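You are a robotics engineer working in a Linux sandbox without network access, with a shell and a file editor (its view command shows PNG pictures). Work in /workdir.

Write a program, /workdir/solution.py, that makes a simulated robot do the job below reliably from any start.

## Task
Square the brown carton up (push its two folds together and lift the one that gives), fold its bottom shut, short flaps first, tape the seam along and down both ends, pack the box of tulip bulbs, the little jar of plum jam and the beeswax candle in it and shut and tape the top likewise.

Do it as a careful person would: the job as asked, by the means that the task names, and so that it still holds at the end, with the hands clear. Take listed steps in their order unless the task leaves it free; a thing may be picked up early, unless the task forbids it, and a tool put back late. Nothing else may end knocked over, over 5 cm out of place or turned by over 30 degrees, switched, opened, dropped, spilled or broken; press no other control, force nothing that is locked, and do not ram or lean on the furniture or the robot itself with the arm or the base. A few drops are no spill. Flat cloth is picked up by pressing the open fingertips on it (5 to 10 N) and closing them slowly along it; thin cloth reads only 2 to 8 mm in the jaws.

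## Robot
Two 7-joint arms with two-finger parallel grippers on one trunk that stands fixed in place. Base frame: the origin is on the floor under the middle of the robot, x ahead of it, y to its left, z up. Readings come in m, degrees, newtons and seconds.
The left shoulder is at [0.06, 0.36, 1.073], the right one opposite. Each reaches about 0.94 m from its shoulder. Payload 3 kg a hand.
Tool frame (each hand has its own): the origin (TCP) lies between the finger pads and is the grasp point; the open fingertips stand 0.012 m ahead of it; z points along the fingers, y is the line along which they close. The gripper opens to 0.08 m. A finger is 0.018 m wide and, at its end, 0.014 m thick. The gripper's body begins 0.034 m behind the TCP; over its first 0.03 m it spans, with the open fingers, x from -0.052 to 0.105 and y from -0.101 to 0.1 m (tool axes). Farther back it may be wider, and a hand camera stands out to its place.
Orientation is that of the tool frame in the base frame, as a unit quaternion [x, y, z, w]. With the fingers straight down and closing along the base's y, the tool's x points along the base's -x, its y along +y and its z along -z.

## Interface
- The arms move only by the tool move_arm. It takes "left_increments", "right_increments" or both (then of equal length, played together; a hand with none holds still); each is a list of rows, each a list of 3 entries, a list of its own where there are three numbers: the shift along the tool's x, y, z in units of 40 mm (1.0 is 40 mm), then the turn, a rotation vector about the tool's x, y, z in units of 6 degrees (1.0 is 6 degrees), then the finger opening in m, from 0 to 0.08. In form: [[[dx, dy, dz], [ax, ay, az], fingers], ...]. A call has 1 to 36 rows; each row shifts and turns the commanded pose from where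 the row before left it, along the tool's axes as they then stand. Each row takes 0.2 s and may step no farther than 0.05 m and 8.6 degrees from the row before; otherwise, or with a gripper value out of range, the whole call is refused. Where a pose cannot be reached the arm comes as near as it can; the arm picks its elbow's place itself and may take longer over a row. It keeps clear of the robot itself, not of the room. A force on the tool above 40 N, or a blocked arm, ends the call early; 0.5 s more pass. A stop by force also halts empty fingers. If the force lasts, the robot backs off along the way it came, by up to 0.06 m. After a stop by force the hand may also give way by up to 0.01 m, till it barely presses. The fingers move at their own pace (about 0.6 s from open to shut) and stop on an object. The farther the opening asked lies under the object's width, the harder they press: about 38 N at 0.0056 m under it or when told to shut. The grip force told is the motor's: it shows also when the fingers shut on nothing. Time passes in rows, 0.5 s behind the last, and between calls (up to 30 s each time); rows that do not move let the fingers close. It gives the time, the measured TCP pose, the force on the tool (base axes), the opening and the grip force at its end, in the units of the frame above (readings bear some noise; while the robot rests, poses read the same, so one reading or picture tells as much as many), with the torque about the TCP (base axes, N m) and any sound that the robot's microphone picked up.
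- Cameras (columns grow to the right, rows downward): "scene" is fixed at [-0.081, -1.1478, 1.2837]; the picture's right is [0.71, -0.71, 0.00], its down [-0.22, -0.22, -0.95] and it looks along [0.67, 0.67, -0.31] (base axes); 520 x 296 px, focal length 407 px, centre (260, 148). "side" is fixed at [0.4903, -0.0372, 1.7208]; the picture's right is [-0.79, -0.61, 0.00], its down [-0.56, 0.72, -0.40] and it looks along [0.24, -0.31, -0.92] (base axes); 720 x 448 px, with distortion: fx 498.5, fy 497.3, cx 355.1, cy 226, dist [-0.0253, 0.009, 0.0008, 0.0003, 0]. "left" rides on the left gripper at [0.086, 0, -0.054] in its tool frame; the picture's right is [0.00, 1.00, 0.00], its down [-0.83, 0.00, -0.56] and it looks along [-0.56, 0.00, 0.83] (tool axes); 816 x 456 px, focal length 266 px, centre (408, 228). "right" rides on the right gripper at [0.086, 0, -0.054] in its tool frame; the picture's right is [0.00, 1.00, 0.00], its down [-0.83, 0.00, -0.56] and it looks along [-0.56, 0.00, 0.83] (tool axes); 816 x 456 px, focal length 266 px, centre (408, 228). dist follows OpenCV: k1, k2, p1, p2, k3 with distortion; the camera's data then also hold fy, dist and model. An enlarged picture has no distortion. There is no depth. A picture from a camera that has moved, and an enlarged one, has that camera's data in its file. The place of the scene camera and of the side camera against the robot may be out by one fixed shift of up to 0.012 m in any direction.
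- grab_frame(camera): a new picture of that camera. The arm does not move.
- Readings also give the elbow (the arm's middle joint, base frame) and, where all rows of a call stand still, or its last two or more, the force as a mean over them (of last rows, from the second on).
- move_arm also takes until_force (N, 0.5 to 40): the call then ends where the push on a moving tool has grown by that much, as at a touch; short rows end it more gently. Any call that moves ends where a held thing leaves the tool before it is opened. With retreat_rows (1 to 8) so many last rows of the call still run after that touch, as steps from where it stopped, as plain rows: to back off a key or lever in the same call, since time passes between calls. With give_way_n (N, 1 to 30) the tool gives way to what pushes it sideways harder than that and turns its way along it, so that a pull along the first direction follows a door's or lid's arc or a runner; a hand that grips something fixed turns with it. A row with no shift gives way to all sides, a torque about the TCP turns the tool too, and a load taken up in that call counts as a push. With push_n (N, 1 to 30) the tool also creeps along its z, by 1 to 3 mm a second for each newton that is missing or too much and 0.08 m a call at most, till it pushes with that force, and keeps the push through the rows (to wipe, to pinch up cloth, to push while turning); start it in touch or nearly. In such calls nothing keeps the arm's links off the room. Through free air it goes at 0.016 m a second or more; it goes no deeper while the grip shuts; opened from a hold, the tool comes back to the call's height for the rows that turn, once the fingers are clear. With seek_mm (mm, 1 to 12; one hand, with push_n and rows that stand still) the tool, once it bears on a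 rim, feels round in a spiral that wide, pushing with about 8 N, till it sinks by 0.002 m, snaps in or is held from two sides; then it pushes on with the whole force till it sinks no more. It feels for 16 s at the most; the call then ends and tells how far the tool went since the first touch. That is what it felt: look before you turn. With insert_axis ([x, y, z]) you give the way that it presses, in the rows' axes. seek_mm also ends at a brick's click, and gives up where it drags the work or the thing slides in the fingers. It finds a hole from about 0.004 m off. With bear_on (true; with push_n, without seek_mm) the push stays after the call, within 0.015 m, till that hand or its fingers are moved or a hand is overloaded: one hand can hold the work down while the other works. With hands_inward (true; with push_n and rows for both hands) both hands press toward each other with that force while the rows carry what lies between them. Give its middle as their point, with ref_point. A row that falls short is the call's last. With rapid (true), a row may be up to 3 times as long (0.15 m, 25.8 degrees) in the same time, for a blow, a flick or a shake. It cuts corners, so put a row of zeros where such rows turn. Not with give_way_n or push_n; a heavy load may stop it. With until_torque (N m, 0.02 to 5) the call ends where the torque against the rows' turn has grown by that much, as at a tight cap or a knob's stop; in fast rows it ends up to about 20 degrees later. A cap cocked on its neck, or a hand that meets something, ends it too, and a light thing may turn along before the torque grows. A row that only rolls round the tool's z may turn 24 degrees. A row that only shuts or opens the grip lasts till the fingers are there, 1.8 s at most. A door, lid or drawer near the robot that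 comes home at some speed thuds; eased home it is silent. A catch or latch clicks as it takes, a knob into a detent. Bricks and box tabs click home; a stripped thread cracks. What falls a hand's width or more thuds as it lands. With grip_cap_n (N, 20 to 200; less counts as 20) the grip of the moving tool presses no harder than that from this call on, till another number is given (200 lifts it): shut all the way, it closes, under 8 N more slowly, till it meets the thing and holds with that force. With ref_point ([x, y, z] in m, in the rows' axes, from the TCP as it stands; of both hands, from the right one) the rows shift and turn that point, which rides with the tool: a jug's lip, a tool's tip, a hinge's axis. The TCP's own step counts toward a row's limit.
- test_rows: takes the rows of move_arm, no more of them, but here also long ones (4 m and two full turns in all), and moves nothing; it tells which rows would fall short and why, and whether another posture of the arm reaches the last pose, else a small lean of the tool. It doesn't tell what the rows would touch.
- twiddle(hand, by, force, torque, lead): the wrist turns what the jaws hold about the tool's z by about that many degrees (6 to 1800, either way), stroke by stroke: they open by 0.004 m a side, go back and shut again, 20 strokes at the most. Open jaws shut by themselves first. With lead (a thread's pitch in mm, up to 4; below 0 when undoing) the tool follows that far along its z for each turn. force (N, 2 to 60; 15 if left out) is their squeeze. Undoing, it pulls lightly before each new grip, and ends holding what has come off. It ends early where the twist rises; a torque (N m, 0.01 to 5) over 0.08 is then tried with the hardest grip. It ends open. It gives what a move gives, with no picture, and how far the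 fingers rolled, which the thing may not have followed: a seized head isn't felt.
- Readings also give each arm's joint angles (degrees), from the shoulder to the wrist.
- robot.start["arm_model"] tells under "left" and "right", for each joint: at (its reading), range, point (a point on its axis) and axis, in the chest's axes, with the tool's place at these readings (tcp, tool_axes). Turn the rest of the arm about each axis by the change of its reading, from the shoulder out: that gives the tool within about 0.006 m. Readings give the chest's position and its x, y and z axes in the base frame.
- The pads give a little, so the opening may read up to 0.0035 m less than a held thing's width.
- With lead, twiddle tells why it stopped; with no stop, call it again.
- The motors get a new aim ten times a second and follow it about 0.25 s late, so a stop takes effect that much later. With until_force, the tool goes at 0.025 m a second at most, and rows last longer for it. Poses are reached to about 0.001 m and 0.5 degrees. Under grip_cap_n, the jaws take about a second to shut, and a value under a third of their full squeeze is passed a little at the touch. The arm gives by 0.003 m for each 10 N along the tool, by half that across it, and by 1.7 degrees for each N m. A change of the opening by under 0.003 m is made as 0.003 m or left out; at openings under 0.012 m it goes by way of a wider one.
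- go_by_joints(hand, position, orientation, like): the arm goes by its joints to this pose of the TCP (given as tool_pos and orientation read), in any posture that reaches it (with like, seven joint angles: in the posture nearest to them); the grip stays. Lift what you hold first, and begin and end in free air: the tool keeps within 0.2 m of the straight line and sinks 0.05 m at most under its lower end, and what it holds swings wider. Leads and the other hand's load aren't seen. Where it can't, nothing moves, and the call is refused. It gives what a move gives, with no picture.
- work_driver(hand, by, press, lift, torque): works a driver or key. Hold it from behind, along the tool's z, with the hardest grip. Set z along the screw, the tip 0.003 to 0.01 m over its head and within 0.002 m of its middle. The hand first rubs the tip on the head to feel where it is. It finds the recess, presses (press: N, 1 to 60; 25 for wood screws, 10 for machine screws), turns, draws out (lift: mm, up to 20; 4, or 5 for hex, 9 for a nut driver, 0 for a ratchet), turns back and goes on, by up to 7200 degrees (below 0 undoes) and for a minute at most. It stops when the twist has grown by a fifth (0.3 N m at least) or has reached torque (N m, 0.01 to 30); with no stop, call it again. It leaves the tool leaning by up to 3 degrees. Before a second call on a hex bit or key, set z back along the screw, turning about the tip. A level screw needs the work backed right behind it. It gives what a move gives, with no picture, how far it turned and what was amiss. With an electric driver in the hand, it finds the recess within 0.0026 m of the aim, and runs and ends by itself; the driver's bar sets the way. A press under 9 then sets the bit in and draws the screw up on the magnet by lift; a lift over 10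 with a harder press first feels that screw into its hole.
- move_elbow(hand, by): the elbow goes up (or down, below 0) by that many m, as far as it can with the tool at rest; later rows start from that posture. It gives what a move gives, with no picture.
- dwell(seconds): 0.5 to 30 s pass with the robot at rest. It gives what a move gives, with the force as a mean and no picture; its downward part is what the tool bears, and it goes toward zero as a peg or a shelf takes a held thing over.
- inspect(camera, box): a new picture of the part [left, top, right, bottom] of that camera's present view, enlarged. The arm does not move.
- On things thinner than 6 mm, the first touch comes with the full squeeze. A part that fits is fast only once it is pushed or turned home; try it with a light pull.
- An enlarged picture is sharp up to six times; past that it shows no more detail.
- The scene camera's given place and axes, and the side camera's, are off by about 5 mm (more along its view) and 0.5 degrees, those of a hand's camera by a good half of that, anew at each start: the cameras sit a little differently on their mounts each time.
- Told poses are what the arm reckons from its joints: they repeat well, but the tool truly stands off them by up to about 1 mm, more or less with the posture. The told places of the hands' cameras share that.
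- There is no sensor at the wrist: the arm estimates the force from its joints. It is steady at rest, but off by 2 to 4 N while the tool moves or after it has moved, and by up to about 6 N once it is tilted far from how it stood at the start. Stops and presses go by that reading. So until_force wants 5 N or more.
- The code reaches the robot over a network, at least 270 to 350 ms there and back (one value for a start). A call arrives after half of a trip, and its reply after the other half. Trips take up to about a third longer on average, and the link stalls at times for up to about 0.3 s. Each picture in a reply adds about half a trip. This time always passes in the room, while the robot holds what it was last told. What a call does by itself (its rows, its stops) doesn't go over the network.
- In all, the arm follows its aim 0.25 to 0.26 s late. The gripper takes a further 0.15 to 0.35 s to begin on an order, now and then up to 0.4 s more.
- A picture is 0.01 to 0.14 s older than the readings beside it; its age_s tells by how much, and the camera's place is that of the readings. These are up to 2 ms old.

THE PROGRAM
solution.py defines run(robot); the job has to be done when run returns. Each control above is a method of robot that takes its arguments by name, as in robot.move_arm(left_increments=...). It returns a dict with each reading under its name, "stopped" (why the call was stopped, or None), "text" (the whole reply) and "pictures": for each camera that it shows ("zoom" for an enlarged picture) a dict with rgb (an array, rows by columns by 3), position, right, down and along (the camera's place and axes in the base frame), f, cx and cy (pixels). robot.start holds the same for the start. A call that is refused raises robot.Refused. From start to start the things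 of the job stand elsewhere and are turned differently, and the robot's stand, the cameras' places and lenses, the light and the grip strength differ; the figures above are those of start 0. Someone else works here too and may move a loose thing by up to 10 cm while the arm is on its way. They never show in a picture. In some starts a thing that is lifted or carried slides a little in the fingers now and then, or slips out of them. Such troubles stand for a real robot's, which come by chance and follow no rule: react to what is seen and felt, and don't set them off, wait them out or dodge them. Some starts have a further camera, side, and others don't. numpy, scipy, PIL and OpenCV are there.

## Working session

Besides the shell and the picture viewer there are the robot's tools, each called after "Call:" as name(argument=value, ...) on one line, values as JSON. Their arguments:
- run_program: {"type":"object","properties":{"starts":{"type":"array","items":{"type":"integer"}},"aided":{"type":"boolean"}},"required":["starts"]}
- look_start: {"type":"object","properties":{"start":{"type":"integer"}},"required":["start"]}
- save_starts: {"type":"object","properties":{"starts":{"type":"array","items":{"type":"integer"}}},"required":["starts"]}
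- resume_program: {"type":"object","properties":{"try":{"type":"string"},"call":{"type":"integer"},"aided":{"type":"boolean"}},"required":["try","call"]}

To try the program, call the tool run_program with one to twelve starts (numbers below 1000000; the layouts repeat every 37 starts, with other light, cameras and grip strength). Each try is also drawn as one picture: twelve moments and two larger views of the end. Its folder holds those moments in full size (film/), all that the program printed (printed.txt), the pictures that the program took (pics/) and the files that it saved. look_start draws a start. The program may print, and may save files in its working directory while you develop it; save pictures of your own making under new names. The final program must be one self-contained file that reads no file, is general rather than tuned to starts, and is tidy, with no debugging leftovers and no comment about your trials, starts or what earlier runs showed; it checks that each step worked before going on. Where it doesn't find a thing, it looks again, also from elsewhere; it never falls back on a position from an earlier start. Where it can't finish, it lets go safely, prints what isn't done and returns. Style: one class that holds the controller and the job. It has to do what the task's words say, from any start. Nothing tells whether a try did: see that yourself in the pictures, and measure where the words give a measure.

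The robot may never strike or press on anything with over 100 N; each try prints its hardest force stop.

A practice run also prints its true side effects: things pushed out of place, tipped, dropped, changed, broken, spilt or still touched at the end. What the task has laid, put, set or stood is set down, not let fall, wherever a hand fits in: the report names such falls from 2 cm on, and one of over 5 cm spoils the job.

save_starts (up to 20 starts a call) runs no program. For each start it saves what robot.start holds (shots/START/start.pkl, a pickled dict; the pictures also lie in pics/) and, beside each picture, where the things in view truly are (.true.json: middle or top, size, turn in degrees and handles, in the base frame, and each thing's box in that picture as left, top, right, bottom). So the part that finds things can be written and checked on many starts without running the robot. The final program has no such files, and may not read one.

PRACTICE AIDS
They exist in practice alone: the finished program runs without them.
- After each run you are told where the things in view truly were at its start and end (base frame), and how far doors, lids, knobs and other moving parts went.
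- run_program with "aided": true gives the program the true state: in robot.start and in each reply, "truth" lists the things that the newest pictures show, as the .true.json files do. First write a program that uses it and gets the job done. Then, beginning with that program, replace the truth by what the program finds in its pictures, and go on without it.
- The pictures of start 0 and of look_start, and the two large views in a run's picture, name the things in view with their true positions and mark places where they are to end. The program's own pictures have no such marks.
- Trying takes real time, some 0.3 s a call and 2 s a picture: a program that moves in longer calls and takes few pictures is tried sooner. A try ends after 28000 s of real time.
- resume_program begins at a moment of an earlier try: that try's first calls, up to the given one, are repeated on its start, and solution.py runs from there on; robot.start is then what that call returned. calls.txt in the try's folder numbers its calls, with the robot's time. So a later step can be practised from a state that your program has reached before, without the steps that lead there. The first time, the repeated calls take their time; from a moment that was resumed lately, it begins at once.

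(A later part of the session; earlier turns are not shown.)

View /workdir/runs/141_start176/film.png

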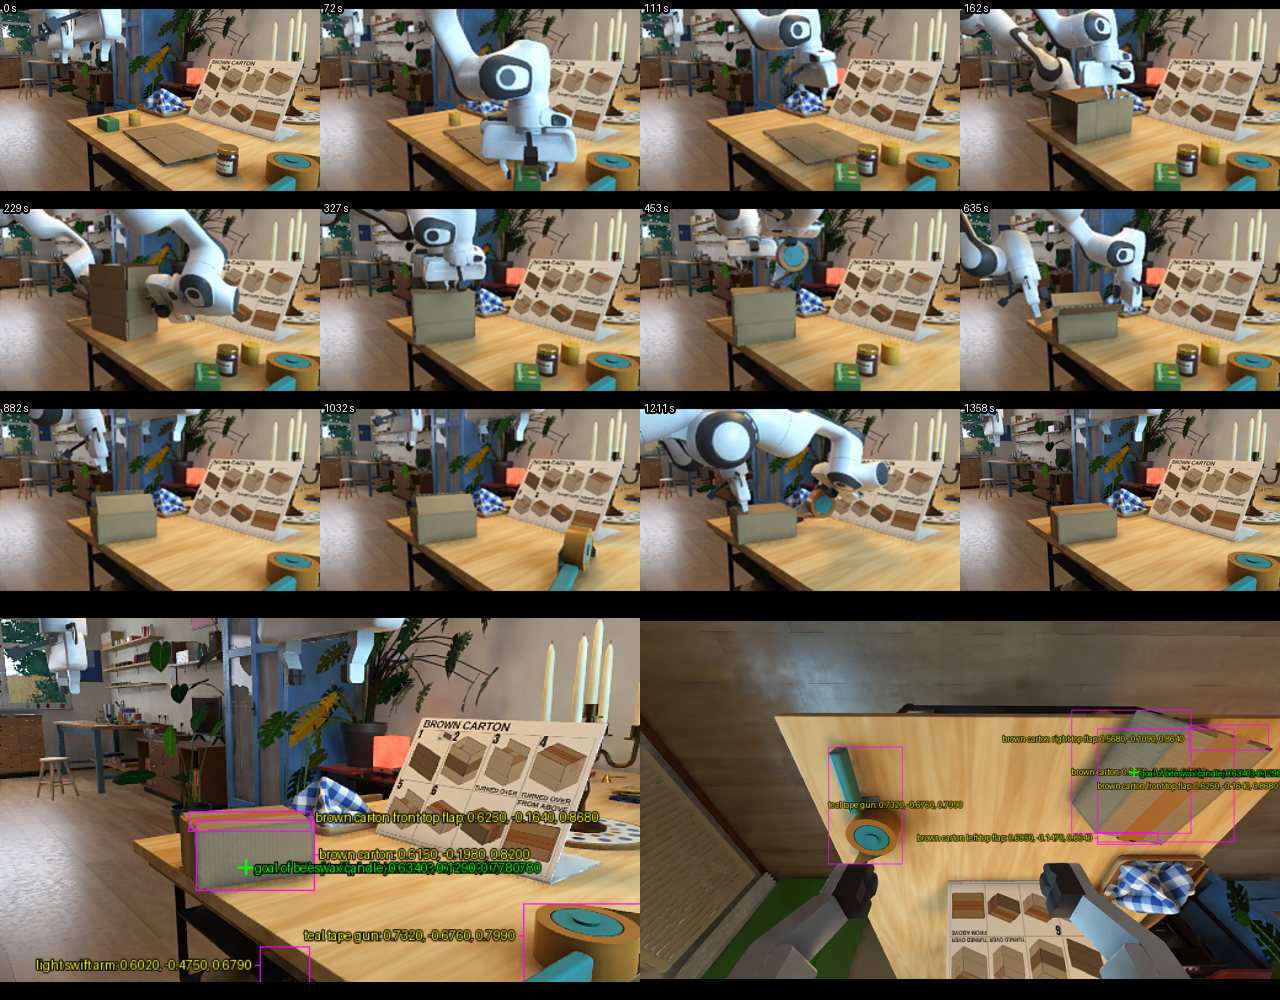

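View /workdir/runs/141_start183/film.png

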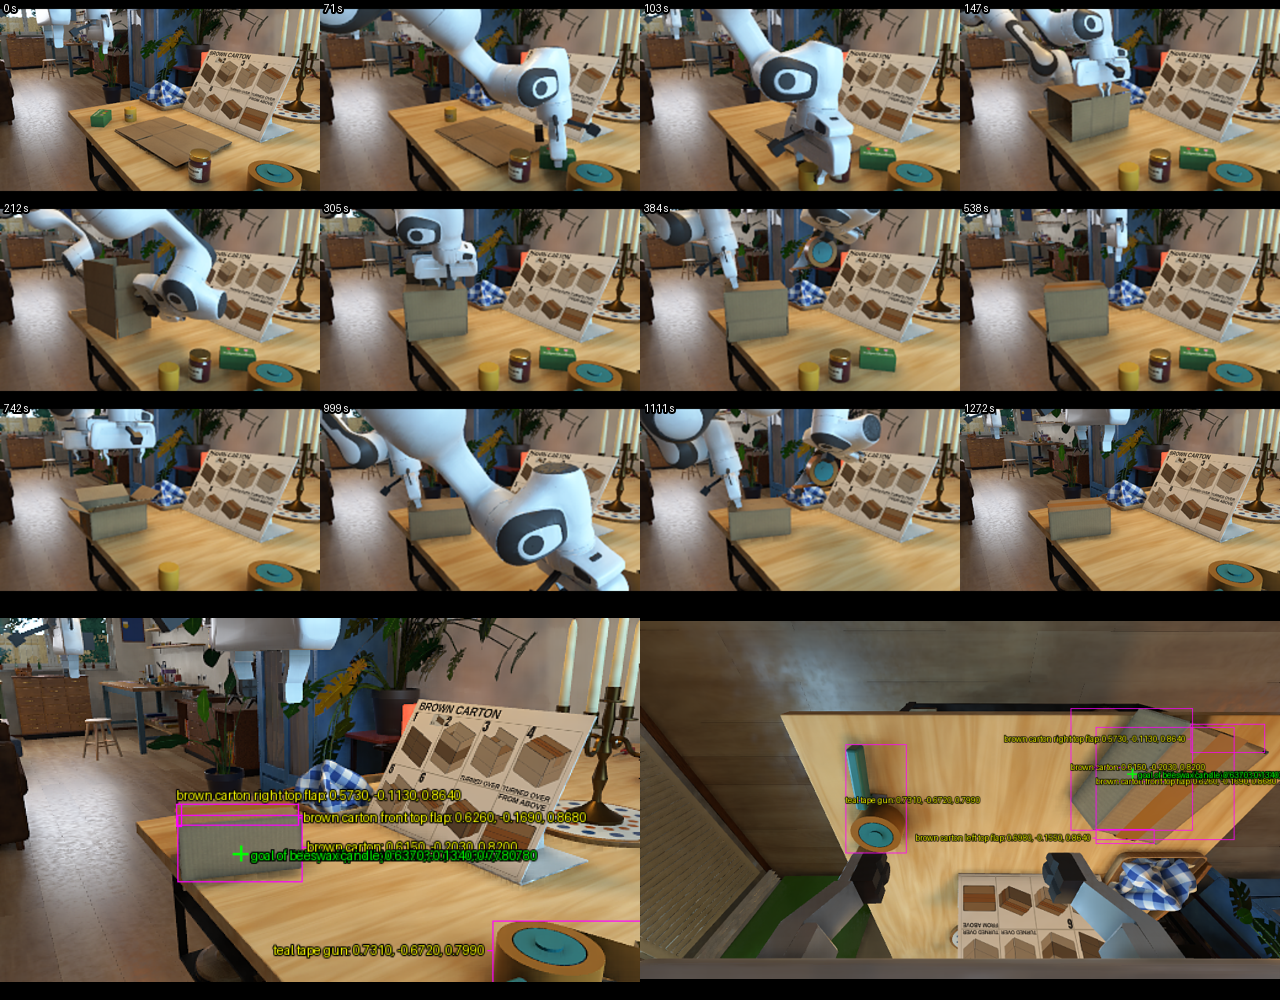

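```bash
cd /workdir && cmp solution.py runs/141_start183/solution.py && echo "identical to the tried file"; python3 -m py_compile solution.py && echo compiles; grep -nE "open\(|pickle|truth|imwrite|\.save\(|start ?[0-9]+|TODO|debug|np\.load|imread" solution.py | head; grep -nE "^(class|def|import|from) " solution.py
```

```text
identical to the tried file
compiles
6:import copy
7:import itertools
8:import re
9:from functools import partial
10:from types import SimpleNamespace
12:import cv2
13:import numpy as np
14:from scipy.optimize import least_squares
15:from scipy.spatial.transform import Rotation, Slerp
81:def unit(v):
85:def turn(axis, degrees):
89:def heading(yaw):
93:def axes(yaw):
97:def wrap(degrees, period=360):
101:def frame(z, x):
108:def leaning(toward, lean, camera):
113:def by_tip(tip, rotation, gap):
117:def shifted(pose, by):
121:def by_hand(left, right):
127:def together(*pairs):
132:def apart(left, right):
138:def spaced(first, last, step=10):
142:def angle_between(first, second):
146:def shape_of(name, roll):
152:def block_distance(points, middle, yaw, shape):
160:def hand_underside(gap):
179:def box_lines(boxes):
183:def drum_lines(middle, half_axis, radius, eye):
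196:def drum_boxes(box):
201:def make_view(picture, eye, hidden):
222:def project(view, points):
227:def sample(image, pixels):
232:def in_sight(eye, points, boxes):
239:def cut(lines, pieces):
245:def seen_pieces(eye, lines, boxes, spacing=0.02):
254:def support(view, edges, ends):
263:def outline(view, figure, values, spacing=0.02):
268:def rating(views, figure, values):
272:def scan(views, figure, values, index, options, part=slice(None)):
290:def peaks(places, scores, count, distance):
299:def slide(views, figure, values, reach, twists, count, step):
309:def nearest_edges(view, pixels, reach):
322:def snap(views, figure, values, leeway, reaches=(7, 4, 2.5, 2)):
343:def carton_boxes(values, rim):
364:def thing_frame(name, roll, values, floor):
375:def thing_parts(name, roll, values, floor=0.0):
382:def tinted_boxes(name, roll, values, floor):
390:def thing_figure(name, roll, floor, hiding):
405:def filling(boxes):
410:def all_in_view(views, boxes):
415:def tint_share(views, tints, points):
426:def patches(views, tints, boxes, feet, yaws, count):
436:def circles(views, box, feet, count):
443:def finger_hull(side, gap):
449:class CartonPacker:
1710:def run(robot):
```

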